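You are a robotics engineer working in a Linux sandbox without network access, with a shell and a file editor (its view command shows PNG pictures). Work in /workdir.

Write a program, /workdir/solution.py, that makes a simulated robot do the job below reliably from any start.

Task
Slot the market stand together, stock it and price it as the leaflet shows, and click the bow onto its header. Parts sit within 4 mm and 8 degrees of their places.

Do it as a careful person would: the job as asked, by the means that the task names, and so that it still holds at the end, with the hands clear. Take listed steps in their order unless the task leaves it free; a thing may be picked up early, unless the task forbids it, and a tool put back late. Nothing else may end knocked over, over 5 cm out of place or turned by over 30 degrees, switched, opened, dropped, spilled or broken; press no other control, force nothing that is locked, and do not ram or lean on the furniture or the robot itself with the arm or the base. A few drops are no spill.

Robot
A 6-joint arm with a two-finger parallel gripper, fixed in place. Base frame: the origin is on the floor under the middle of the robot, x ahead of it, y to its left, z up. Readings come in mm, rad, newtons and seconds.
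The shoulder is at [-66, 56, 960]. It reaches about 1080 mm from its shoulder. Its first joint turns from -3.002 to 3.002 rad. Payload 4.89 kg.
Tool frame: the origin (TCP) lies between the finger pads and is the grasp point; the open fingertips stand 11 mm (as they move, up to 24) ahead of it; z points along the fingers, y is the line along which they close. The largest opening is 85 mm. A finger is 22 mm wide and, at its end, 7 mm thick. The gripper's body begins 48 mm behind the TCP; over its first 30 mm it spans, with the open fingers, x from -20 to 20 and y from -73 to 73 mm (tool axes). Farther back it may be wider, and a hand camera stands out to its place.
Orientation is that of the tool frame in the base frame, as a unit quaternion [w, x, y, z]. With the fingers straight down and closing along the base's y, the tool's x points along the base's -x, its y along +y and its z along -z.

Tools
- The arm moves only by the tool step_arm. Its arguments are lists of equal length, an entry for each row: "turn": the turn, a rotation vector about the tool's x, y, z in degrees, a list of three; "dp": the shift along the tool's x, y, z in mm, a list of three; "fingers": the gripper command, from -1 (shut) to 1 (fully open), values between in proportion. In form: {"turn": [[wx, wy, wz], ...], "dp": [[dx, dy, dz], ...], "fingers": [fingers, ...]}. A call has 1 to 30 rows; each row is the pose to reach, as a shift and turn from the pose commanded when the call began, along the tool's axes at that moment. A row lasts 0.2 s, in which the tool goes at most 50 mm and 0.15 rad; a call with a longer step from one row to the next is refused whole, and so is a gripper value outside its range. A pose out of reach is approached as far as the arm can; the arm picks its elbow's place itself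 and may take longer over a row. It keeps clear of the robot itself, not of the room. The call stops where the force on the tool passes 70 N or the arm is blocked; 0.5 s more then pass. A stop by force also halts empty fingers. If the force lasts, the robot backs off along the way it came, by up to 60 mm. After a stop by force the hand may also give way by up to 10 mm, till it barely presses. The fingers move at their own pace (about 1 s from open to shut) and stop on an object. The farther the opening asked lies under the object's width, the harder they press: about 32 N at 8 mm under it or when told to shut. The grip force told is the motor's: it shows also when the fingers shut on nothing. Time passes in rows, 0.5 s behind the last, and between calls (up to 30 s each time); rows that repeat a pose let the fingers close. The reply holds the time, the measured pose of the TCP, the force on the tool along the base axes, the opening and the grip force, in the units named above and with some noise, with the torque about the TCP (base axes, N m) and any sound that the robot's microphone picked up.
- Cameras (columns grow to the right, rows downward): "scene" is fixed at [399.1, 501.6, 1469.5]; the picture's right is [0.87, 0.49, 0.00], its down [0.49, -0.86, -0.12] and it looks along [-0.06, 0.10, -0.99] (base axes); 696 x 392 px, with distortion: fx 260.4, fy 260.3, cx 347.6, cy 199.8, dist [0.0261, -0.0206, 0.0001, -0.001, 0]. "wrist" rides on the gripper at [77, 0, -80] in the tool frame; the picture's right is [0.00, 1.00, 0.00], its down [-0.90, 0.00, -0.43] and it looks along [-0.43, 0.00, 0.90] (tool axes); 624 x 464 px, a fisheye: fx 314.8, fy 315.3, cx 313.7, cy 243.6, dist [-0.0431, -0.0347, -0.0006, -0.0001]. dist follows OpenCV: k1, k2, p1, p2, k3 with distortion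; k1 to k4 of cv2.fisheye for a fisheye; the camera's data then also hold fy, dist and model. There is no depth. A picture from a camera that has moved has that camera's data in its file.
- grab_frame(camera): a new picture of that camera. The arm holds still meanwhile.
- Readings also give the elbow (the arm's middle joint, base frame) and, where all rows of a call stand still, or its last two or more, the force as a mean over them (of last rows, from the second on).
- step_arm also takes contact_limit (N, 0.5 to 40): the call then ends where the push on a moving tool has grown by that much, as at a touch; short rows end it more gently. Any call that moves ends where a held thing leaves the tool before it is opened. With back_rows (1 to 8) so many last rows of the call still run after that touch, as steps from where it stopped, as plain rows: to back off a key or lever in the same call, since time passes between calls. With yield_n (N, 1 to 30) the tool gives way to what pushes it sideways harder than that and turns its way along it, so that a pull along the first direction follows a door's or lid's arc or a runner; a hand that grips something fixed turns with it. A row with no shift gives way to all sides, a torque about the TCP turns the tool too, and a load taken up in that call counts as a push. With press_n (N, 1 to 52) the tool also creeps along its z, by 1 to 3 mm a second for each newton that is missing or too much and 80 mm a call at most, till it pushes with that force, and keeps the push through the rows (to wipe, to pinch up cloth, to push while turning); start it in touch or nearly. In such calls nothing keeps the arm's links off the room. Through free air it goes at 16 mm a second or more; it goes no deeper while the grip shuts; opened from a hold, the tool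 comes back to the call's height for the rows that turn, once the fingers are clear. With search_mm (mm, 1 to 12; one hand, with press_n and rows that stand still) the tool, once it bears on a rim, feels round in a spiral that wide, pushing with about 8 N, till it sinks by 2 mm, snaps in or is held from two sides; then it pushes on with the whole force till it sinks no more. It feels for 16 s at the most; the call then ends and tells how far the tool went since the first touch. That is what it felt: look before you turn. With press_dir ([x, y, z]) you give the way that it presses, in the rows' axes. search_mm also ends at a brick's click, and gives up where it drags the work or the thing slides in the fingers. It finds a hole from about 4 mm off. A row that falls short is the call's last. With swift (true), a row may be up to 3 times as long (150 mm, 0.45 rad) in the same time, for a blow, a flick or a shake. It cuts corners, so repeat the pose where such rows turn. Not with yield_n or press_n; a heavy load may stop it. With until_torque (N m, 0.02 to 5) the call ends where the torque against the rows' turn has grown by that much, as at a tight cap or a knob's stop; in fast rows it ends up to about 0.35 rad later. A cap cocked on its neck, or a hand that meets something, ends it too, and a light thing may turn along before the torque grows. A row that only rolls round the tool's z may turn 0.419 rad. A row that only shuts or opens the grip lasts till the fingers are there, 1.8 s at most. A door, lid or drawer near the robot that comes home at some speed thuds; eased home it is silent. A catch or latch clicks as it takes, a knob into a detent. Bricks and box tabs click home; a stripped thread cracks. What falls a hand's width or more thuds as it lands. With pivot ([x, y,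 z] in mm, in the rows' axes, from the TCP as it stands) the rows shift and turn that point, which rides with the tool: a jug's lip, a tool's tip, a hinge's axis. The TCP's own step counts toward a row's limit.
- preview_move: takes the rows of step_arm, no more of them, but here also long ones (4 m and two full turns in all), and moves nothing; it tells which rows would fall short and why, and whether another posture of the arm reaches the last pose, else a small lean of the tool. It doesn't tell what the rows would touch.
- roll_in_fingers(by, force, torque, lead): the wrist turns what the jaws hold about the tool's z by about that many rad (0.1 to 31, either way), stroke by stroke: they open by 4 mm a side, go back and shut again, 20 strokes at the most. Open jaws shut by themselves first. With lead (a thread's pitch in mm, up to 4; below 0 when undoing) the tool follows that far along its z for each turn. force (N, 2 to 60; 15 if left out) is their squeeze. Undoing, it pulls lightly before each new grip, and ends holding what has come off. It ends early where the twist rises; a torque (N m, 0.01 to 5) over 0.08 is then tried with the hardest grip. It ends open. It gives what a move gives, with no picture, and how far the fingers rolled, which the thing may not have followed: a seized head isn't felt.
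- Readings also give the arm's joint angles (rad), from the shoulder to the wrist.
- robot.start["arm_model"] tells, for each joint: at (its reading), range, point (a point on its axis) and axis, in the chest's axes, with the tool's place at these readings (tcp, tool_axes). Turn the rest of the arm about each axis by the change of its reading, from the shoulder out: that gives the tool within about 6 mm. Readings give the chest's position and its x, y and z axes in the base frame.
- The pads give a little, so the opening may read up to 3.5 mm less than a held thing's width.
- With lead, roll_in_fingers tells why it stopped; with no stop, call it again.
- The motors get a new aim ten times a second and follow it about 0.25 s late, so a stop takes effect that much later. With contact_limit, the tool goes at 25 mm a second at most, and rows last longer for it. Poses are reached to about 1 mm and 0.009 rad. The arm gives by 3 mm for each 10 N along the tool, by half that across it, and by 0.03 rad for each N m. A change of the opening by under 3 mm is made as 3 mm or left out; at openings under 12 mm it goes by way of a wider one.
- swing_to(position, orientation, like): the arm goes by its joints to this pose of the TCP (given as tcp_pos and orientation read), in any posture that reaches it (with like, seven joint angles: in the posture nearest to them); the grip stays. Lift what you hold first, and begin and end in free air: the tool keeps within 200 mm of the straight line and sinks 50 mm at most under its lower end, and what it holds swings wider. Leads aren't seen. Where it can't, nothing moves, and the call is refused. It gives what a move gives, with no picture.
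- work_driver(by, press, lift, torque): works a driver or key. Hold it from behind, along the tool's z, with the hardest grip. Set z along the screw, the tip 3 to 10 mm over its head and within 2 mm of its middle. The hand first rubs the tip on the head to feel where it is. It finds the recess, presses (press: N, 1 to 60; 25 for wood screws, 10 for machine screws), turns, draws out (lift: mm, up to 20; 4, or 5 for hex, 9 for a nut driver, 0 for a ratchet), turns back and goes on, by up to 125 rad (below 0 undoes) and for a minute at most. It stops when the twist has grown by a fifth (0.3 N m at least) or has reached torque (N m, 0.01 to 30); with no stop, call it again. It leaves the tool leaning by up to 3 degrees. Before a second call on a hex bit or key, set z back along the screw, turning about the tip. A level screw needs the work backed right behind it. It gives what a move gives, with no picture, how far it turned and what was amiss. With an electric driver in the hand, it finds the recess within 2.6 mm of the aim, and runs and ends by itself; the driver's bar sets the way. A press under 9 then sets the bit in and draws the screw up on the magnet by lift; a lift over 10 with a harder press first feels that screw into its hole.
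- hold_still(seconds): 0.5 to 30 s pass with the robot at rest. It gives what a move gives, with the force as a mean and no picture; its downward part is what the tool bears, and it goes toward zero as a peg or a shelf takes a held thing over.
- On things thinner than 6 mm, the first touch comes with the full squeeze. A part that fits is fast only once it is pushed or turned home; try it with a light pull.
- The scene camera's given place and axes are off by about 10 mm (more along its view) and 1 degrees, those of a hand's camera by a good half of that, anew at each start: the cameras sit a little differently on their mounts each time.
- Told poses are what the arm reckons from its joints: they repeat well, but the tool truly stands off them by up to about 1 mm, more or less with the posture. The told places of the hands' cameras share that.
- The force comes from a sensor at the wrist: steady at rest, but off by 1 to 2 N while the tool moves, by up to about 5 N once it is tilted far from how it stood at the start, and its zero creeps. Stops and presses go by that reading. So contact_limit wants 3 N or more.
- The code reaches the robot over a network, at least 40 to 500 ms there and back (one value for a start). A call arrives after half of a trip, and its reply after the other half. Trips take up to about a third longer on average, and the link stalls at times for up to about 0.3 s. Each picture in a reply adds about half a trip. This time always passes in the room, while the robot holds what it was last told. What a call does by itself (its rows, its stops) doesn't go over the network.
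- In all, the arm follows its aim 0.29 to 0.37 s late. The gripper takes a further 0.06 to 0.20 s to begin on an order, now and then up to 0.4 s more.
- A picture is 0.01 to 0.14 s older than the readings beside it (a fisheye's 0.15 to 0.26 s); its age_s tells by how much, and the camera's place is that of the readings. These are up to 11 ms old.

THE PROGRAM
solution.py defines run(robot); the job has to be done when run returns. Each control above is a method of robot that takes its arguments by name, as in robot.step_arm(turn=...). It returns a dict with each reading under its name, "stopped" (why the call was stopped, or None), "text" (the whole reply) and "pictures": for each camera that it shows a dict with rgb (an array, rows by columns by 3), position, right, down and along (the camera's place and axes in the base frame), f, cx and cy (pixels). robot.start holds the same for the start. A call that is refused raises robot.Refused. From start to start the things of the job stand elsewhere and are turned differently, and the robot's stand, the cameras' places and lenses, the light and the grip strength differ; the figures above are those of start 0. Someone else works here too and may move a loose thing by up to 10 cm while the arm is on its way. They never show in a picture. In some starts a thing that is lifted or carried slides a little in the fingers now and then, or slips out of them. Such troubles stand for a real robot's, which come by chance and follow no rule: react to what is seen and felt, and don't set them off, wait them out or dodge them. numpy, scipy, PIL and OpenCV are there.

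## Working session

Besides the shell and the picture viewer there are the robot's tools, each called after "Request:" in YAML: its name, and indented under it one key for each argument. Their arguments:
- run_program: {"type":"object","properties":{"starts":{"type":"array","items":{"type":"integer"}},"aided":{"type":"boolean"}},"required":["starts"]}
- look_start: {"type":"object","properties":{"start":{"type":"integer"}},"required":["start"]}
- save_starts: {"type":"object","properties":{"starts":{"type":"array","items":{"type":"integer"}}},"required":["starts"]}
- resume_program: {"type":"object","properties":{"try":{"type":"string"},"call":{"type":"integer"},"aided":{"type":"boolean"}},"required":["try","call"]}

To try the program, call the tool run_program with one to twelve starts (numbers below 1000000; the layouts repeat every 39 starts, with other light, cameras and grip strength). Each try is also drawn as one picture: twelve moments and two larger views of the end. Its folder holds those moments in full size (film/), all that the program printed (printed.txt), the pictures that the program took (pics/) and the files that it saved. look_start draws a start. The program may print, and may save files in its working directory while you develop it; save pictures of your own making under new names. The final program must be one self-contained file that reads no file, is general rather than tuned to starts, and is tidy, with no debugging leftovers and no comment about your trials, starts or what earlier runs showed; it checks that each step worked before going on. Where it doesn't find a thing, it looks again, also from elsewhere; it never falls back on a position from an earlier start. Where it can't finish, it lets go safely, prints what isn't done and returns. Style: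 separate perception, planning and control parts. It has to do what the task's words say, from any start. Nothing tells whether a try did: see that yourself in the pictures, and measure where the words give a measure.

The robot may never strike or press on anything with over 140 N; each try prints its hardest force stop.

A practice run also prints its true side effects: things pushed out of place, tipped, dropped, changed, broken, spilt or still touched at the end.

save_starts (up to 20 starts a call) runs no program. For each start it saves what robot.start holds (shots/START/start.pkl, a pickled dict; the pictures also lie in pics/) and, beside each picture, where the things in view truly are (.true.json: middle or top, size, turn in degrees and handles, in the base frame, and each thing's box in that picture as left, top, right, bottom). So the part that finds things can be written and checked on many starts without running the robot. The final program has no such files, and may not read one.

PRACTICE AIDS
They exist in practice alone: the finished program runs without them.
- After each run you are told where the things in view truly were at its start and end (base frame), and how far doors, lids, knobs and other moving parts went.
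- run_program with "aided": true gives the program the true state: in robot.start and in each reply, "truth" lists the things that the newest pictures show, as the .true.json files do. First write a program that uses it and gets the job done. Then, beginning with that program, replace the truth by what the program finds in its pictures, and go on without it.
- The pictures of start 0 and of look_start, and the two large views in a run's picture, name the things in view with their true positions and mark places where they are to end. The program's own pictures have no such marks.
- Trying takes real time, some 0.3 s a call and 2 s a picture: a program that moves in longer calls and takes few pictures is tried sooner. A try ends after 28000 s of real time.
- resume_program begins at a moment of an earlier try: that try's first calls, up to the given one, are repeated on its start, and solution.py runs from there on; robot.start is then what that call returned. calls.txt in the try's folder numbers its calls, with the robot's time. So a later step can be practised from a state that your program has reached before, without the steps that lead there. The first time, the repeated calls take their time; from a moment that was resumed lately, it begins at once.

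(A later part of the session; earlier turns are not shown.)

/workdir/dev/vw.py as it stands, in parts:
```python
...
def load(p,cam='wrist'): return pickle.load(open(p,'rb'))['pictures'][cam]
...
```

```bash
cd /workdir; cat src/p3.py; cat dev/tv.py
```

```text
# ======================================================================================
# Perception
# ======================================================================================


class Thing:
    """Something with a shape, and where it was last seen (pose is None while that is unknown)."""

    def __init__(self, name, shape, colour=None, pose=None):
        self.name, self.shape, self.colour, self.pose = name, shape, colour, pose

    @property
    def middle(self):
        return apply(self.pose, self.shape.middle)


def tip_depth(opening):
    """How far the fingertips stand ahead of the TCP."""
    return math.sqrt(57.1 ** 2 - (opening / 2 - 5.2) ** 2) - 32.7


def finger_boxes(opening):
    """The two fingers and their links in the tool frame."""
    tip, half = tip_depth(opening), opening / 2
    one = [box(-11, 11, half, half + 7.5, tip - 6, tip), box(-11, 11, half, half + 14, tip - 40, tip - 6),
           box(-14, 14, half, half + 26, tip - 45, tip - 38), box(-20, 20, half, half + 34, tip - 58, tip - 45),
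           box(-20, 20, 0.6 * half, 0.4 * half + 46, tip - 72, tip - 56), box(-20, 20, 0, 0.4 * half + 58, -100, tip - 72)]
    return np.array(one + [[b[0], -b[4], b[2], b[3], -b[1], b[5], 0] for b in one])


def blocked(eye, points, solids):
    """Which of the sight lines from eye to points pass through one of the solids."""
    way = (points - eye)[:, None]
    way = np.where(np.abs(way) < 1e-6, 1e-6, way)
    low, high = (solids[:, :3] + 0.3 - eye) / way, (solids[:, 3:6] - 0.3 - eye) / way
    enter, leave = np.minimum(low, high), np.maximum(low, high)
    first, last = enter.max(2), leave.min(2)
    if solids[:, 6].any():
        flat = (way[..., :2] ** 2).sum(2)
        nearest = -(way[..., :2] @ eye[:2]) / flat
        spread = nearest ** 2 - (eye[:2] @ eye[:2] - (solids[:, 3] - 0.4) ** 2) / flat
        spread = np.where(solids[:, 6] > 0, np.sign(spread) * np.sqrt(np.abs(spread)), np.inf)
        first, last = np.maximum(first, nearest - spread), np.minimum(last, nearest + spread)
    return ((first < last) & (first < 1) & (last > 0)).any(1)


class Camera:
    """What has been learnt about the wrist camera: its mounting error and its colour cast."""

    def __init__(self):
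        self.mount, self.white = np.eye(4), np.ones(3, np.float32)


class Picture:
    def __init__(self, data, camera, hand, opening):
        self.camera, self.hand = camera, hand
        self.fingers = finger_boxes(opening) + np.array([-1.5, -1.5, -1.5, 1.5, 1.5, 1.5, 0])
        u, _, v = np.linalg.svd(np.column_stack([data["right"], data["down"], data["along"]]))
        self.told = pose_of(u @ v, data["position"])
        self.focal, self.centre = np.array([data["f"], data["fy"]]), np.array([data["cx"], data["cy"]])
        self.lens = np.r_[data["dist"][3::-1], 1]
        self.image = cv2.GaussianBlur(data["rgb"].astype(np.float32), (0, 0), 0.6)

    @property
    def pose(self):
        return self.told @ self.camera.mount

    def pixels(self, local):
        """Where points given in the camera's frame show in the picture."""
        out = np.maximum(np.hypot(local[..., 0], local[..., 1]), 1e-9)
        off_axis = np.minimum(np.arctan2(out, local[..., 2]), 1.3)
        scale = off_axis * np.polyval(self.lens, off_axis ** 2) / out
        return local[..., :2] * scale[..., None] * self.focal + self.centre

    def project(self, points):
        return self.pixels(apply(inv(self.pose), points))

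    def rays(self, pixels):
        flat = (np.asarray(pixels, float) - self.centre) / self.focal
        off_axis = bent = np.linalg.norm(flat, axis=-1, keepdims=True)
        for _ in range(12):
            off_axis = np.minimum(bent / np.polyval(self.lens, off_axis ** 2), 1.3)
        return np.concatenate([unit(flat) * np.sin(off_axis), np.cos(off_axis)], -1) @ self.pose[:3, :3].T

    def framed(self, pixels):
        return (((pixels > 4) & (pixels < np.array(self.image.shape[1::-1]) - 5)).all(-1)
                & (np.linalg.norm(pixels - self.centre, axis=-1) < 0.93 * self.focal[0]))

    def colours(self, pixels):
        pixels = np.asarray(pixels, np.float32)
        return cv2.remap(self.image, pixels[..., 0], pixels[..., 1], cv2.INTER_CUBIC, borderMode=cv2.BORDER_REPLICATE)

    def shows(self, points, things):
        """Which points are in the picture and hidden by neither the hand nor one of the things."""
        seen, eye = self.framed(self.project(points)), self.pose[:3, 3]
        screens = [(t.pose, t.shape.solids) for t in things if t.pose is not None]
        for pose, solids in screens + [(self.hand, self.fingers)]:
            into = inv(pose)
            seen[seen] = ~blocked(apply(into, eye), apply(into, points[seen]), solids)
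        return seen


class Edges:
    """The colour edges that a picture has near a thing's outline, and how they tie to its pose."""

    PEAKS = 4

    def __init__(self, picture, thing, things, reach):
        to_camera = inv(picture.pose) @ thing.pose
        samples = thing.shape.outline(inv(to_camera)[:3, 3])
        samples = samples[picture.shows(apply(thing.pose, samples[:, :3]), things)]
        local = apply(to_camera, samples[:, :3])
        pixels = picture.pixels(local)
        slope = np.stack([(picture.pixels(local + 0.01 * axis) - pixels) / 0.01 for axis in (X, Y, Z)], -1)
        tangent = np.einsum("nij,nj->ni", slope, samples[:, 3:6] @ to_camera[:3, :3].T)
        tangent = unit(tangent)
        normal = tangent[:, ::-1] * (1, -1)
        by_camera = np.einsum("ni,nij->nj", normal, slope)
        by_thing = by_camera @ to_camera[:3, :3]
        self.by_pose = np.hstack([by_thing, np.radians(np.cross(samples[:, :3] - thing.shape.middle, by_thing))])
        self.by_mount = -np.hstack([by_camera, np.radians(np.cross(local, by_camera))])
        self.samples, self.pixels, self.normal = samples, pixels, normal
        self.offsets = self.weights = np.zeros((len(samples), self.PEAKS))
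        if len(samples):
            darker = np.sign((by_thing * samples[:, 6:]).sum(1))
            self.measure(picture, pixels, tangent, normal, darker, thing.colour, reach)

    def measure(self, picture, pixels, tangent, normal, darker, colour, reach):
        steps = np.arange(-2 * int(reach) - 6, 2 * int(reach) + 7) / 2
        scan = pixels[:, None] + steps[:, None] * normal[:, None]
        profile = sum(picture.colours(scan + side * tangent[:, None]) for side in (-1, 0, 1)) / 3
        change = (profile[:, 2:] - profile[:, :-2]) / (profile[:, 1:-1].mean(2, keepdims=True) + 30)
        strength = np.linalg.norm(change, axis=2)
        before, at, after = strength[:, 1:-3], strength[:, 2:-2], strength[:, 3:-1]
        weight = at ** 2 / (at ** 2 + 0.06 ** 2) * ((at > before) & (at >= after))
        weight *= change[:, 2:-2].sum(2) * darker[:, None] <= 0
        if colour is not None:
            own = likeness(profile / picture.camera.white, colour)
            weight *= 0.3 + 0.7 * np.maximum(own[:, :-6], own[:, 6:])
        place = steps[3:-3] + 0.25 * (after - before) / np.maximum(2 * at - before - after, 1e-6)
        best = np.argsort(-weight / (1 + (steps[3:-3] / reach) ** 2), 1)[:, :self.PEAKS]
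        self.offsets = np.clip(np.take_along_axis(place, best, 1), -2 * reach, 2 * reach)
        self.weights = np.take_along_axis(weight, best, 1)


def agree(slopes, offsets, weights, pull, guesses, widths):
    """Robust least squares from several guesses at once: the best step and each sample's support.

    The unknowns are scaled so that their prior has unit spread; pull is where that prior lies.
    """
    steps, slopes = np.asarray(guesses, np.float32), slopes.astype(np.float32)
    offsets, weights = offsets.astype(np.float32), weights.astype(np.float32)
    squares = (slopes[:, :, None] * slopes[:, None]).reshape(len(slopes), -1)
    size = slopes.shape[1]
    for width in widths:
        misses = offsets - (steps @ slopes.T)[..., None]
        support = weights * np.exp(-0.5 * (misses / width) ** 2)
        pick = support.argmax(2)[..., None]
        miss, support = (np.take_along_axis(a, pick, 2)[..., 0] for a in (misses, support))
        score = support.sum(1) - 0.5 * ((steps - pull) ** 2).sum(1)
        trust = support / max(width, 0.9) ** 2
        stiffness = (trust @ squares).reshape(-1, size, size) + np.eye(size)
        force = (trust * miss) @ slopes + pull - steps
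        steps = steps + np.linalg.solve(stiffness, force[..., None])[..., 0].astype(np.float32)
    return steps[score.argmax()].astype(float), support[score.argmax()]


def moved(thing, step):
    return thing.pose @ shift(thing.shape.middle) @ twist(step) @ shift(-thing.shape.middle)


def fit(thing, pictures, things, spread):
    """Moves a thing's pose onto the edges in the pictures; returns the share of its outline found.

    spread holds the expected error of the pose: three shifts and three turns in the thing's axes.
    """
    spread, pull, support = np.array(spread, float), np.zeros(6), np.zeros(1)
    random = np.random.default_rng(0)
    nearest = min(np.linalg.norm(thing.middle - picture.pose[:3, 3]) for picture in pictures)
    stray = max(spread[:3].max(), math.radians(spread[3:].max()) * (thing.shape.high - thing.shape.middle).max())
    reach = np.clip(2.5 * stray * pictures[0].focal[0] / nearest, 4, 24)
    for count, scale, far, widths in ((60, 1.2, reach, (3, 2, 1.5, 1, 1)), (20, 0.6, reach, (2, 1.5, 1, 1)),
                                      (0, 0, 3, (1, 0.7, 0.7, 0.7))):
        edges = [Edges(picture, thing, things, far) for picture in pictures]
        slopes, offsets, weights = (np.vstack([getattr(e, key) for e in edges])
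                                    for key in ("by_pose", "offsets", "weights"))
        if len(slopes) < 12:
            return 0.0
        guesses = np.vstack([np.zeros(6), scale * random.standard_normal((count, 6)) * (spread > 0)])
        step, support = agree(slopes * spread, offsets, weights, pull, guesses, widths)
        thing.pose, pull = moved(thing, step * spread), pull - step
    return float(support.mean())


def calibrate(camera, pictures, marks, things):
    """Finds the camera's mounting error together with the poses of flat things seen in all pictures."""
    spread = np.r_[[8, 8, 8, 1, 1, 1], np.tile([8, 8, 0, 0, 0, 2], len(marks))]
    for reach, widths in ((8, (4, 3, 2)), (5, (2, 1.5, 1)), (3, (1, 0.7, 0.7)), (3, (0.7, 0.7))):
        slopes, offsets, weights = [], [], []
        for picture, (k, mark) in itertools.product(pictures, enumerate(marks, 1)):
            edges = Edges(picture, mark, things, reach)
            rows = np.zeros((len(edges.offsets), len(spread)))
            rows[:, :6], rows[:, 6 * k:6 * k + 6] = edges.by_mount, edges.by_pose
            slopes.append(rows * spread)
            offsets.append(edges.offsets)
            weights.append(edges.weights)
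        step, support = agree(np.vstack(slopes), np.vstack(offsets), np.vstack(weights), 0,
                              np.zeros((1, len(spread))), widths)
        step = (step * spread).reshape(-1, 6)
        camera.mount = camera.mount @ twist(step[0])
        for mark, own in zip(marks, step[1:]):
            mark.pose = moved(mark, own)
    return float(support.mean())


import sys,pickle,glob,time,os
for f in sorted(glob.glob('/workdir/src/p[1-9].py')): exec(compile(open(f).read(),f,'exec'))
np.set_printoptions(suppress=True,precision=2,linewidth=200)
U=np.array([1,-1,0])/2**.5; V=np.array([1,1,0])/2**.5
CAM_IN_HAND=pose_of(np.column_stack([[0,1,0],unit([-0.903,0,-0.4296]),unit([-0.4296,0,0.903])]),[77,0,-80.])
def loadp(f,cam,w=85):
    r=pickle.load(open(f,'rb')); d=r['pictures']['wrist']
    if 'pose' in r: hand=pose_of(r['pose'][1],r['pose'][0]); w=r['pose'][2]
    else: hand=pose_of(np.column_stack([d['right'],d['down'],d['along']]),d['position'])@inv(CAM_IN_HAND)
    p=Picture(d,cam,hand,w); p.truth=r.get('truth'); p.file=f; p.rgb=d['rgb']; return p
def draw(p,things,marks=None,s=2,skin=False):
    im=cv2.resize(np.clip(p.image[:,:,::-1]*1.15,0,255).astype(np.uint8),None,fx=s,fy=s,interpolation=cv2.INTER_CUBIC)
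    for t in marks or things:
        if t.pose is None: continue
        e=Edges(p,t,things,3)
        sup=(e.weights*np.exp(-.5*(e.offsets/.7)**2)).max(1) if len(e.offsets) else []
        for q,k in zip(e.pixels,sup): cv2.circle(im,tuple(((q+.5)*s*16-8).astype(int)),16,(0,255,0) if k>.4 else (0,0,255),-1,cv2.LINE_AA,4)
    return im[::-1,::-1]
def tpose(t,shape):
    return shift(t['centre'])@turn(Z,t['yaw'])@shift(-shape.middle)
def show(T,ref=np.eye(4)):
    D=inv(ref)@T; return '%s %s'%(D[:3,3].round(2),rotation_between(np.eye(4),D).round(2))
```

```bash
cd /workdir; cat dev/lib0.py dev/lib1.py dev/e2.py
```

```text
import numpy as np, cv2, pickle, json, math
from scipy.spatial.transform import Rotation as Rot
U=np.array([1,-1,0])/2**.5; V=np.array([1,1,0])/2**.5; Z=np.array([0,0,1.])
def quat_R(q): return Rot.from_quat([q[1],q[2],q[3],q[0]]).as_matrix()
def R_quat(R):
    q=Rot.from_matrix(R).as_quat(); return [float(q[3]),float(q[0]),float(q[1]),float(q[2])]
def unit(v): v=np.asarray(v,float); return v/np.linalg.norm(v)
def frame(z,x):
    z=unit(z); x=unit(np.asarray(x,float)-z*(np.asarray(x,float)@z)); return np.column_stack([x,np.cross(z,x),z])
CAMP=np.array([77,0,-80.]); CAMR=np.column_stack([[0,1,0],unit([-0.903,0,-0.4296]),unit([-0.4296,0,0.903])])
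class Arm:
    def __init__(s,robot):
        s.r=robot; s.last=robot.start; s.sync(); s.f=1.0; s.n=0
    def sync(s):
        s.p=np.array(s.last['tcp_pos'],float); s.R=quat_R(s.last['orientation'])
    def rows(s,poses,f=None,**kw):
        if f is None: f=s.f
        turn=[np.degrees(Rot.from_matrix(s.R.T@R).as_rotvec()).tolist() for p,R in poses]
        dp=[(s.R.T@(p-s.p)).tolist() for p,R in poses]
        s.last=s.r.step_arm(turn=turn,dp=dp,fingers=[f]*len(poses),**kw); s.f=f
        if s.last['stopped']:
            print('STOP',s.last['stopped']); s.sync()
        else:
            s.p,s.R=np.array(poses[-1][0],float),poses[-1][1]
            if np.linalg.norm(s.p-s.last['tcp_pos'])>15:
                print('SHORT',s.p,s.last['text']); raise RuntimeError('short')
        return s.last
    def move(s,p,R=None,f=None,step=45,**kw):
        if R is None: R=s.R
        p=np.array(p,float); rv=Rot.from_matrix(s.R.T@R).as_rotvec()
        n=max(1,math.ceil(np.linalg.norm(p-s.p)/step),math.ceil(np.linalg.norm(rv)/0.14))
        poses=[(s.p+(p-s.p)*k/n,s.R@Rot.from_rotvec(rv*k/n).as_matrix()) for k in range(1,n+1)]
        for i in range(0,n,30):
            r=s.rows(poses[i:i+30],f,**kw)
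            if r['stopped']: break
        return r
    def cam_pose(s,eye,target,up=-Z):
        a=unit(np.array(target)-eye); d=unit(-up+a*(up@a)); C=np.column_stack([np.cross(d,a),d,a])
        R=C@CAMR.T
        return eye-R@CAMP,R
    def grab(s,name,cam='wrist'):
        r=s.r.grab_frame(camera=cam); pickle.dump(r,open(name+'.pkl','wb'))
        cv2.imwrite(name+'.png',r['pictures'][cam]['rgb'][:,:,::-1]); return r
def truth(r,name): return [t for t in r['truth'] if name in t['name']] if isinstance(r['truth'],list) else [t for t in r['truth']['things'] if name in t['name']]
def ik(p,R):
    """returns (slack mm, joints)"""
    z=R[:,2]; W=np.asarray(p)-242.1*z-np.array([60,0,960.])
    j1=math.atan2(W[1],W[0])-math.asin(min(1,134/np.hypot(W[0],W[1])))
    e=np.array([math.cos(j1),math.sin(j1),0]); l=np.array([-e[1],e[0],0])
    j6=math.acos(np.clip(z@l,-1,1)); pit=math.atan2(-z@e,-z[2])
    d=e*math.cos(pit)-Z*math.sin(pit); Q=W-100*d; r,h=Q@e,Q[2]; D=math.hypot(r,h)
    j4=math.acos(np.clip((D*D-425**2-392**2)/(2*425*392),-1,1)); j2=math.atan2(r,h)-math.atan2(392*math.sin(j4),425+392*math.cos(j4))
    j7=math.atan2(np.cross(-d,R[:,0])@z,-d@R[:,0])
    return 816.8-D,np.array([j1,j2,0,j4,j2+j4-pit,j6,j7])
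def yawR(deg,tilt=0):
    x=Rot.from_rotvec(Z*np.radians(deg)).apply(-V)
    return frame(-Z,x)@Rot.from_rotvec([0,np.radians(tilt),0]).as_matrix()
import re
class Arm:
    def __init__(s,robot):
        s.r=robot; s.take(robot.start); s.w=s.last['grip_width']; s.cp,s.cR=s.p,s.R
    def take(s,r):
        s.last=r; s.p=np.array(r['tcp_pos'],float); s.R=quat_R(r['orientation']); return r
    def rows(s,poses,w=None,**kw):
        if w is not None: s.w=w
        turn=[np.degrees(Rot.from_matrix(s.cR.T@R).as_rotvec()).tolist() for p,R in poses]
        dp=[(s.cR.T@(p-s.cp)).tolist() for p,R in poses]
        r=s.take(s.r.step_arm(turn=turn,dp=dp,fingers=[float(np.clip(s.w/42.5-1,-1,1))]*len(poses),**kw))
        for l in r['text'].split('\n'):
            if not re.match('time|tcp_pos|orient|wrist_force|moment|grip_w|finger_f|joint|elbow|chest|mean f',l) and 'changed by as much' not in l: print('!!',r['time'],l[:200])
        if 'out of reach' in r['text']: print(r['text']); raise RuntimeError('short')
        if r['stopped'] or 'press_n' in kw: s.cp,s.cR=s.p,s.R
        else:
            p,R=poses[-1]; s.cp=p+0.2*(s.p-p); s.cR=R@Rot.from_rotvec(0.2*Rot.from_matrix(R.T@s.R).as_rotvec()).as_matrix()
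        return r
    def move(s,p,R=None,w=None,step=45,**kw):
        if R is None: R=s.cR
        p=np.array(p,float)
        while True:
            rv=Rot.from_matrix(s.cR.T@R).as_rotvec()
            n=max(1,math.ceil(np.linalg.norm(p-s.cp)/step),math.ceil(np.linalg.norm(rv)/0.14))
            r=s.rows([(s.cp+(p-s.cp)*k/n,s.cR@Rot.from_rotvec(rv*k/n).as_matrix()) for k in range(1,min(n,30)+1)],w,**kw)
            if n<=30 or r['stopped']: return r
    def grip(s,w,n=1,**kw): return s.rows([(s.cp,s.cR)]*n,w,**kw)
    def show(s,tag,o=np.zeros(3)):
        r=s.last; T=np.array([U,V,Z]); np.set_printoptions(suppress=True)
        ex=[l[:150] for l in r['text'].split('\n') if not re.match('time|tcp_pos|orient|wrist_force|moment|grip_w|finger_f|joint|elbow|chest|mean f',l)]
        ex=['CONTACT' if 'changed by as much' in l else l for l in ex]
        print(tag,'p',(T@(s.p-o)).round(1),'F',(T@r.get('mean force',r['wrist_force'])).round(1),'M',(T@r['moment']).round(2),'w',r['grip_width'],r['finger_force'],ex or '')
    def cam_pose(s,eye,target,up=-Z):
        a=unit(np.array(target)-eye); d=unit(-up+a*(up@a)); C=np.column_stack([np.cross(d,a),d,a])
        R=C@CAMR.T
        return eye-R@CAMP,R
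    def grab(s,name,cam='wrist'):
        r=s.r.grab_frame(camera=cam); r['pose']=(s.p,s.R,s.last['grip_width']); pickle.dump(r,open(name+'.pkl','wb')); return r
B=np.array([398,661,0.]); H=np.array([733,564,0.])
def PB(u,v,z): return B+U*u+V*v+Z*z
def PH(u,v,z): return H+U*u+V*v+Z*z
def rot(axis,deg): return Rot.from_rotvec(np.asarray(axis)*np.radians(deg)).as_matrix()
def tr(r,name): return [(t['centre'],t['yaw'],t['tilt']) for t in r['truth'] if name in t['name']]
def tip(w): return math.sqrt(57.1**2-(w/2-5.2)**2)-32.7
def pick(a,p,R,wo,up,name,lift=25,R2=None):
    a.move(p+Z*up,R,w=wo); a.grab(name+'_pre'); a.move(p+Z*20,R); a.move(p,R,contact_limit=4,step=5)
    if a.last['stopped']: a.show(name+' down!',H)
    a.grip(0); w=a.last['grip_width']
    if R2 is not None: a.move(p,R2)
    a.move(a.cp+Z*lift,step=8); a.grab(name+'_held'); print(name,'w',w,a.last['grip_width'],a.last['finger_force'])
def place(a,p,R,name,wo,up=25,force=6,out=80):
    a.move(p+Z*up,R); a.grab(name+'_above'); a.move(p-Z*6,R,contact_limit=force,step=4); a.show(name+' in %.1f'%(a.p[2]-p[2]),B)
    if name[:2] in('si','sh') and abs(a.p[2]-p[2])<3: a.move(a.cp-Z*12,contact_limit=18,step=4); a.show(name+' firm %.1f'%(a.p[2]-p[2]),B)
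    a.grip(wo); a.move(a.cp+Z*out); a.grab(name+'_after')
def wiggle(a,axis,amp,force,n=1):
    p,R=a.cp.copy(),a.cR
    offs=[0,.5,1,.5,0,-.5,-1,-.5]*n+[0]
    a.rows([(p+axis*amp*o,R) for o in offs],press_n=force,press_dir=(R.T@-Z).tolist())
def cross(a,q,R,name,up,notch,out=50):
    a.move(q+Z*up,R); a.grab(name+'_above'); probes=[0.9,-0.9,1.8,-1.8,2.7,-2.7]
    for k in range(8):
        a.move([a.cp[0],a.cp[1],q[2]-4],R,contact_limit=3,step=4); h=a.p[2]-q[2]; a.show(name+' down %.1f'%h,B)
        if h<1.5: break
        if h>notch+1.5: wiggle(a,V,2.5,3); a.show(' wig %.1f'%(a.p[2]-q[2]),B)
        else: a.move(a.cp+Z*3); a.move(q+Z*(h+3)+U*probes.pop(0),R)
    if h<1.5: a.move(a.cp-Z*12,contact_limit=18,step=4); a.show(name+' firm %.1f'%(a.p[2]-q[2]),B)
    a.grip(16); a.move(a.cp+Z*out); a.grab(name+'_after')
def over(a,p,R,z):
    a.move([a.cp[0],a.cp[1],z]); a.move([p[0],p[1],z],R)
def sides(a):
    R=yawR(0); a.move([a.p[0],a.p[1],1100])
    for k,(u0,u1) in enumerate(((-128.5,-112),(-92,112))):
        p=PH(u0,-171.5,856); over(a,p,R,1050); pick(a,p,R,20,60,'side%d'%k)
        q=PB(u1,-0.5,855+8.5); over(a,q-Z*8.5,R,1010); place(a,q-Z*8.5,R,'side%d'%k,20,up=20,out=150)
def rest(a):
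    R=yawR(-90)
    if 1:
        p=PH(-9,-31,806.5); over(a,p,R,1050); pick(a,p,rot(U,7)@R,14,70,'strip')
        q=PB(-9,-105,782+38); over(a,q,R,1030) ; cross(a,q,R,'strip',35,8)
    for k,c in enumerate(([251,930],[192,869],[133,808])):
        RT=rot(V,25 if k==0 else 0)@R; R1=rot(Z,0.8)@RT
        p=np.array(c+[797.]); R2=rot(U,3)@R1 if k==0 else R1
        if k==0: p=p-V*.7+Z*4
        if a.cp[2]>1000 or k: over(a,PB(-300,-50,0),R1,1030)
        a.move(PB(-300,-50,900),R1); pick(a,p,R2,66,50,'shelf%d'%k,R2=R1 if k==0 else None)
        q=PB(0,-64.6+61.7*k,810+35*k+21+4*(k==0)); a.move(a.cp+Z*10); a.move(PB(-300,-50,880),RT); over(a,q-V*40,RT,1040); place(a,q,RT,'shelf%d'%k,66,up=20)
    R=yawR(50)
    for k,(v,h,order) in enumerate(((-215,14,(1,2,0)),(-149,28,(2,0,1)),(-83,32,(0,1,2)))):
        for j,i in enumerate(order):
            p=PH(-40+62*i,v,768+h+tip(40)); over(a,p,R,1050 if k else 1000); pick(a,p,R,52,70,'good%d%d'%(k,j))
            q=PB(-78.7+52.5*j,-64.6+61.7*k,824+35*k-10+h+tip(40)); over(a,PB(200,-100,0),R,1000); over(a,q,R,1020); place(a,q,R,'good%d%d'%(k,j),46,up=15,out=70)
    R=yawR(-90)
    for k,u in enumerate((11.6,69,-46)):
        p=PH(u,-272,816-14+tip(2)); over(a,p,R,1040); pick(a,p,R,14,70,'card%d'%k)
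        q=PB(78.5,-64.6+61.7*k-8,824+35*k-10+34+tip(2)); over(a,PB(200,-100,0),R,1020); over(a,q,R,1020); place(a,q,R,'card%d'%k,14,up=15,out=70,force=3)
def top(a):
    R=yawR(-90,0); R=rot(V,20)@R
    p=PH(-60,0,818)-R[:,2]*12; over(a,p-V*50,R,1060); pick(a,p,R,16,50,'header')
    q=PB(-60,102.6,1011.5)-R[:,2]*12; a.move(a.cp-V*60+Z*50); over(a,q-V*20,R,1120-20); cross(a,q,R,'header',41,12,40)
    R1=rot(Z,90)@R
    p=PH(124,-251,768+52)-R1[:,2]*12; a.move(a.cp-V*150+Z*20); over(a,p,R1,1100); pick(a,p,R1,50,70,'bow')
    q=PB(-1.5,102.6,1005.5+52)-R[:,2]*12; over(a,q-V*100,R,1120); a.move(q+Z*25); a.grab('bow_above')
    for f in (4,8,14,24):
        a.move(q-Z*15,R,contact_limit=f,step=3); a.show('bow %.1f'%(a.p[2]-q[2]),B)
    a.grab('bow_in')
    a.grip(50); a.move(a.cp+Z*50); a.move(PB(0,-150,1120))
    p,R=a.cam_pose(PB(0,-250,1080),PB(0,20,900)); a.move(p,R); a.grab('end')
def run(robot):
    a=Arm(robot)
    if robot.start['time']<1: sides(a)
    rest(a); top(a)
```

View /workdir/start0/pics/000_scene.png

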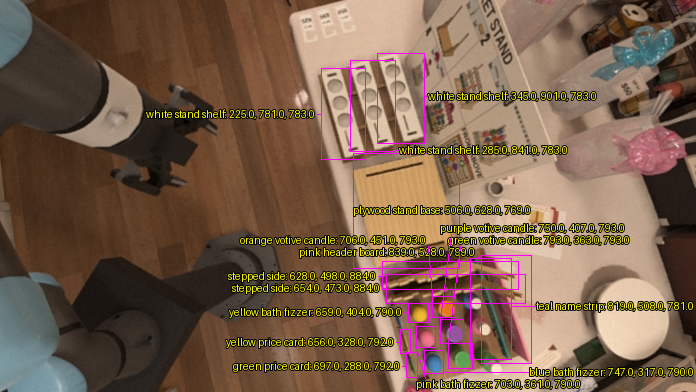

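```bash
cd /workdir; ls runs/016_start16 | head -120 | tr '\n' ' '; ls runs/006_start16 runs/005_start16 runs/007_start16 runs/009_start16 runs/019_start16 | tr '\n' ' '; ls shots/16 shots/16/pics; cat dev/vw.py; python -c "
import pickle
r=pickle.load(open('shots/16/start.pkl','rb'))
print(r.keys()); print(r['arm_model']); print({k:v for k,v in r['pictures']['scene'].items() if k!='rgb'})
"; cat shots/16/pics/*scene*.true.json | head -c 3000
```

```text
bow_above.pkl bow_held.pkl bow_in.pkl bow_pre.pkl calls.txt card0_above.pkl card0_after.pkl card0_held.pkl card0_pre.pkl card1_above.pkl card1_after.pkl card1_held.pkl card1_pre.pkl card2_above.pkl card2_after.pkl card2_held.pkl card2_pre.pkl end.pkl film film.png good00_above.pkl good00_after.pkl good00_held.pkl good00_pre.pkl good01_above.pkl good01_after.pkl good01_held.pkl good01_pre.pkl good02_above.pkl good02_after.pkl good02_held.pkl good02_pre.pkl good10_above.pkl good10_after.pkl good10_held.pkl good10_pre.pkl good11_above.pkl good11_after.pkl good11_held.pkl good11_pre.pkl good12_above.pkl good12_after.pkl good12_held.pkl good12_pre.pkl good20_above.pkl good20_after.pkl good20_held.pkl good20_pre.pkl good21_above.pkl good21_after.pkl good21_held.pkl good21_pre.pkl good22_above.pkl good22_after.pkl good22_held.pkl good22_pre.pkl header_above.pkl header_after.pkl header_held.pkl header_pre.pkl pics printed.txt shelf0_above.pkl shelf0_after.pkl shelf0_held.pkl shelf0_pre.pkl shelf1_above.pkl shelf1_after.pkl shelf1_held.pkl shelf1_pre.pkl shelf2_above.pkl shelf2_after.pkl shelf2_held.pkl shelf2_pre.pkl solution.py runs/005_start16: calls.txt film film.png leaf0.pkl leaf0.png leaf1.pkl leaf1.png leaf2.pkl leaf2.png leaf3.pkl leaf3.png leaf4.pkl leaf4.png leaf5.pkl leaf5.png leaf6.pkl leaf6.png pics printed.txt side0.pkl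 side0.png side1.pkl side1.png solution.py tray0.pkl tray0.png tray1.pkl tray1.png tray2.pkl tray2.png tray3.pkl tray3.png tray4.pkl tray4.png  runs/006_start16: b0.pkl b0.png b1.pkl b1.png b2.pkl b2.png b3.pkl b3.png b4.pkl b4.png b5.pkl b5.png b6.pkl b6.png b7.pkl b7.png b8.pkl b8.png b9.pkl b9.png calls.txt film film.png pics printed.txt solution.py  runs/007_start16: calls.txt film film.png g85.pkl g85.png gw85.pkl gw85.png p0.pkl p0.png p1.pkl p1.png p2.pkl p2.png pics printed.txt s0.pkl s0.png s1.pkl s1.png s2.pkl s2.png s3.pkl s3.png solution.py w0.pkl w0.png w1.pkl w1.png w2.pkl w2.png w3.pkl w3.png w4.pkl w4.png  runs/009_start16: above0.pkl above1.pkl after0.pkl after1.pkl calls.txt film film.png flat.pkl flatw.pkl held0.pkl held1.pkl in0.pkl in1.pkl pics pre0.pkl pre1.pkl printed.txt solution.py  runs/019_start16: calls.txt film film.png pics printed.txt solution.py t0.pkl t1.pkl v0.pkl v1.pkl v2.pkl v3.pkl shots/16:
pics
start.pkl

shots/16/pics:
000_scene.json
000_scene.png
000_scene.true.json
000_wrist.json
000_wrist.png
000_wrist.true.json
import sys,pickle,numpy as np,cv2
def unit(v): v=np.asarray(v,float); return v/np.linalg.norm(v)
def proj(c,P):
    P=np.asarray(P,float); R=np.array([c['right'],c['down'],c['along']]); q=(P-c['position'])@R.T
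    r=np.hypot(q[...,0],q[...,1]); d=c['dist']
    if c['model']=='fisheye':
        th=np.arctan2(r,q[...,2]); t2=th*th; td=th*(1+t2*(d[0]+t2*(d[1]+t2*(d[2]+t2*d[3])))); k=td/np.maximum(r,1e-9)
        x=q[...,0]*k; y=q[...,1]*k
    else:
        x=q[...,0]/q[...,2]; y=q[...,1]/q[...,2]; r2=x*x+y*y; k=1+r2*(d[0]+r2*(d[1]+r2*d[4]))
        x,y=x*k+2*d[2]*x*y+d[3]*(r2+2*x*x),y*k+d[2]*(r2+2*y*y)+2*d[3]*x*y
    return np.stack([c['f']*x+c['cx'],c['fy']*y+c['cy']],-1)
def ortho(c,o,ex,ey,xr,yr,s,grid=0):
    xs=np.arange(xr[0],xr[1],1/s); ys=np.arange(yr[1],yr[0],-1/s)
    P=np.asarray(o)+xs[None,:,None]*np.asarray(ex)+ys[:,None,None]*np.asarray(ey)
    m=proj(c,P).astype(np.float32)
    im=cv2.remap(np.ascontiguousarray(c['rgb'][:,:,::-1]),m[...,0],m[...,1],cv2.INTER_CUBIC)
    if grid:
        ov=im.copy()
        for x in range(int(np.ceil(xr[0]/grid))*grid,int(xr[1]),grid):
            X=int(round((x-xr[0])*s)); cv2.line(ov,(X,0),(X,im.shape[0]),(255,255,0),1); cv2.putText(im,str(x),(X+2,12),0,.4,(0,255,0),1);cv2.putText(ov,str(x),(X+2,12),0,.4,(0,255,0),1)
        for y in range(int(np.ceil(yr[0]/grid))*grid,int(yr[1]),grid):
            Y=int(round((yr[1]-y)*s)); cv2.line(ov,(0,Y),(im.shape[1],Y),(255,255,0),1); cv2.putText(im,str(y),(2,Y-2),0,.4,(0,255,0),1);cv2.putText(ov,str(y),(2,Y-2),0,.4,(0,255,0),1)
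        im=cv2.addWeighted(im,.7,ov,.3,0)
    return im
def load(p,cam='wrist'): return pickle.load(open(p,'rb'))['pictures'][cam]
def pin(c,half=0.6,n=900,rot=True):
    sg=-1 if rot else 1
    return ortho(c,c['position']+c['along']*100,sg*c['right'],-sg*c['down'],(-100*half,100*half),(-100*half*.85,100*half*.85),n/(200*half))
U=np.array([1,-1,0])/2**.5; V=np.array([1,1,0])/2**.5; Z=np.array([0,0,1.])
dict_keys(['stopped', 'text', 'time', 'tcp_pos', 'orientation', 'wrist_force', 'moment', 'grip_width', 'finger_force', 'joint angles', 'elbow', 'chest position', 'chest axes', 'pictures', 'arm_model'])
{'at': [0.95435, 0.09547, 0.0, 1.59959, 1.69471, 1.57132, 0.95504], 'range': [[-2.96706, 2.96706], [-1.65806, 1.95477], [0.0, 0.0], [0.03491, 2.86234], [-1.15192, 4.76475], [-2.96706, 2.96706], [-3.05433, 3.05433]], 'point': [[60.0, 0.0, 0.0], [-52.6, 79.8, 0.0], [-52.6, 79.8, 0.0], [77.7, 37.1, 423.1], [302.6, 354.5, 374.5], [199.0, 427.9, 374.5], [256.8, 509.5, 274.4]], 'axis': [[0.0, 0.0, 1.0], [-0.8159, 0.5782, 0.0], [0.0, 0.0, 0.0], [-0.8159, 0.5782, 0.0], [0.8159, -0.5782, 0.0], [-0.5782, -0.8159, 0.0004], [0.0001, -0.0006, -1.0]], 'slides': [False, False, False, False, False, False, False], 'tcp': [256.8, 509.4, 132.4], 'tool_axes': [[-1.0, 0.0007, -0.0001], [0.0007, 1.0, -0.0006], [0.0001, -0.0006, -1.0]]}
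{'position': array([ 399.5,  649.7, 1469.4]), 'right': array([ 0.7071, -0.7071, -0.009 ]), 'down': array([-0.7064, -0.7069,  0.0364]), 'along': array([-0.0321, -0.0194, -0.9993]), 'f': 279.2, 'cx': 347.6, 'cy': 199.8, 'fy': 279.0, 'dist': array([ 0.0261, -0.0206,  0.0001, -0.001 ,  0.    ]), 'model': 'radial', 'age_s': 0.075}
{"time_s": 0.0, "things": [{"name": "plywood stand base", "centre": [398.0, 661.0, 769.0], "size": [270.0, 232.0, 18.0], "yaw": -45.0, "tilt": 0, "foot_top_z": [760.0, 778.0], "box": [290, 136, 400, 231]}, {"name": "stepped side", "centre": [522.0, 534.0, 884.0], "size": [6.0, 227.0, 231.0], "yaw": -45.0, "tilt": 0, "foot_top_z": [768.0, 999.0], "box": [416, 114, 452, 230]}, {"name": "stepped side", "centre": [548.0, 508.0, 884.0], "size": [6.0, 227.0, 231.0], "yaw": -45.0, "tilt": 0, "foot_top_z": [768.0, 999.0], "box": [431, 113, 474, 230]}, {"name": "pink header board", "centre": [733.0, 564.0, 799.0], "size": [256.0, 6.0, 62.0], "yaw": -45.0, "tilt": 0, "foot_top_z": [768.0, 830.0], "box": [416, 104, 537, 117]}, {"name": "teal name strip", "centre": [713.0, 543.0, 781.0], "size": [256.0, 6.0, 26.0], "yaw": -45.0, "tilt": 0, "foot_top_z": [768.0, 794.0], "box": [416, 121, 526, 128]}, {"name": "white stand shelf", "centre": [133.0, 808.0, 783.0], "size": [256.0, 56.0, 14.0], "yaw": -44.0, "tilt": 0, "foot_top_z": [776.0, 790.0], "box": [174, 207, 282, 233]}, {"name": "pink bath fizzer", "centre": [597.0, 396.0, 790.0], "size": [40.0, 40.0, 44.0], "yaw": -45.0, "tilt": 0, "foot_top_z": [768.0, 812.0], "box": [468, 192, 491, 209]}, {"name": "blue bath fizzer", "centre": [641.0, 352.0, 790.0], "size": [40.0, 40.0, 44.0], "yaw": -45.0, "tilt": 0, "foot_top_z": [768.0, 812.0], "box": [494, 192, 517, 209]}, {"name": "yellow bath fizzer", "centre": [553.0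, 440.0, 790.0], "size": [40.0, 40.0, 44.0], "yaw": -45.0, "tilt": 0, "foot_top_z": [768.0, 812.0], "box": [444, 193, 465, 209]}, {"name": "yellow price card", "centre": [550.0, 364.0, 792.0], "size": [44.0, 2.0, 48.0], "yaw": -45.0, "tilt": 3, "foot_top_z": [768.0, 816.0], "box": [466, 222, 491, 225]}, {"name": "white stand shelf", "centre": [192.0, 869.0, 783.0], "size": [256.0, 56.0, 14.0], "yaw": -44.0, "tilt": 0, "foot_top_z": [776.0, 790.0], "box": [172, 172, 280, 199]}, {"name": "green votive candle", "centre": [687.0, 399.0, 793.0], "size": [40.0, 40.0, 50.0], "yaw": -45.0, "tilt": 0, "foot_top_z": [768.0, 818.0], "box": [495, 164, 522, 182]}, {"name": "orange votive candle", "centre": [600.0, 486.0, 793.0], "size": [40.0, 40.0, 50.0], "yaw": -45.0, "tilt": 0, "foot_top_z": [768.0, 818.0], "box": [444, 165, 468, 182]}, {"name": "purple votive candle", "centre": [643.0, 443.0, 793.0], "size": [40.0, 40.0, 50.0], "yaw": -45.0, "tilt": 0, "foot_top_z": [768.0, 818.0], "box": [469, 164, 495, 182]}, {"name": "green price card", "centre": [591.0, 323.0, 792.0], "size": [44.0, 2.0, 48.0], "yaw": -45.0, "tilt": 3, "foot_top_z": [768.0, 816.0], "box": [488, 222, 516, 224]}, {"name": "white stand shelf", "centre": [251.0, 930.0, 783.0], "size": [256.0, 56.0, 14.0], "yaw": -44.0, "tilt": 0, "foot_top_z": [776.0, 790.0], "box": [169, 137, 278, 164]}]}
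```

```bash
cd /workdir; cat > /tmp/mont.py <<'E'
import sys,pickle,cv2,numpy as np
fs=sys.argv[2:]; ims=[]
for f in fs:
    im=pickle.load(open(f,'rb'))['pictures']['wrist']['rgb'][::-1,::-1,::-1].copy(); cv2.putText(im,f.split('/')[-1][:-4],(5,15),0,.5,(0,255,0),1); ims.append(im)
n=3 if len(ims)>4 else 2
while len(ims)%n: ims.append(0*ims[0])
cv2.imwrite(sys.argv[1],np.vstack([np.hstack(ims[i:i+n]) for i in range(0,len(ims),n)]))
E
cp /tmp/mont.py dev/mont.py
R=runs/022_start94; python dev/mont.py view/m.png $R/side0_pre.pkl $R/side0_above.pkl $R/strip_pre.pkl $R/shelf0_pre.pkl $R/shelf1_above.pkl $R/good00_pre.pkl $R/good11_above.pkl $R/card0_pre.pkl $R/card1_above.pkl; ls $R | wc -l; for d in runs/022*; do echo $d $(ls $d | wc -l); done
```

```text
87
runs/022_start133 17
runs/022_start172 87
runs/022_start211 81
runs/022_start250 17
runs/022_start55 87
runs/022_start94 87
```

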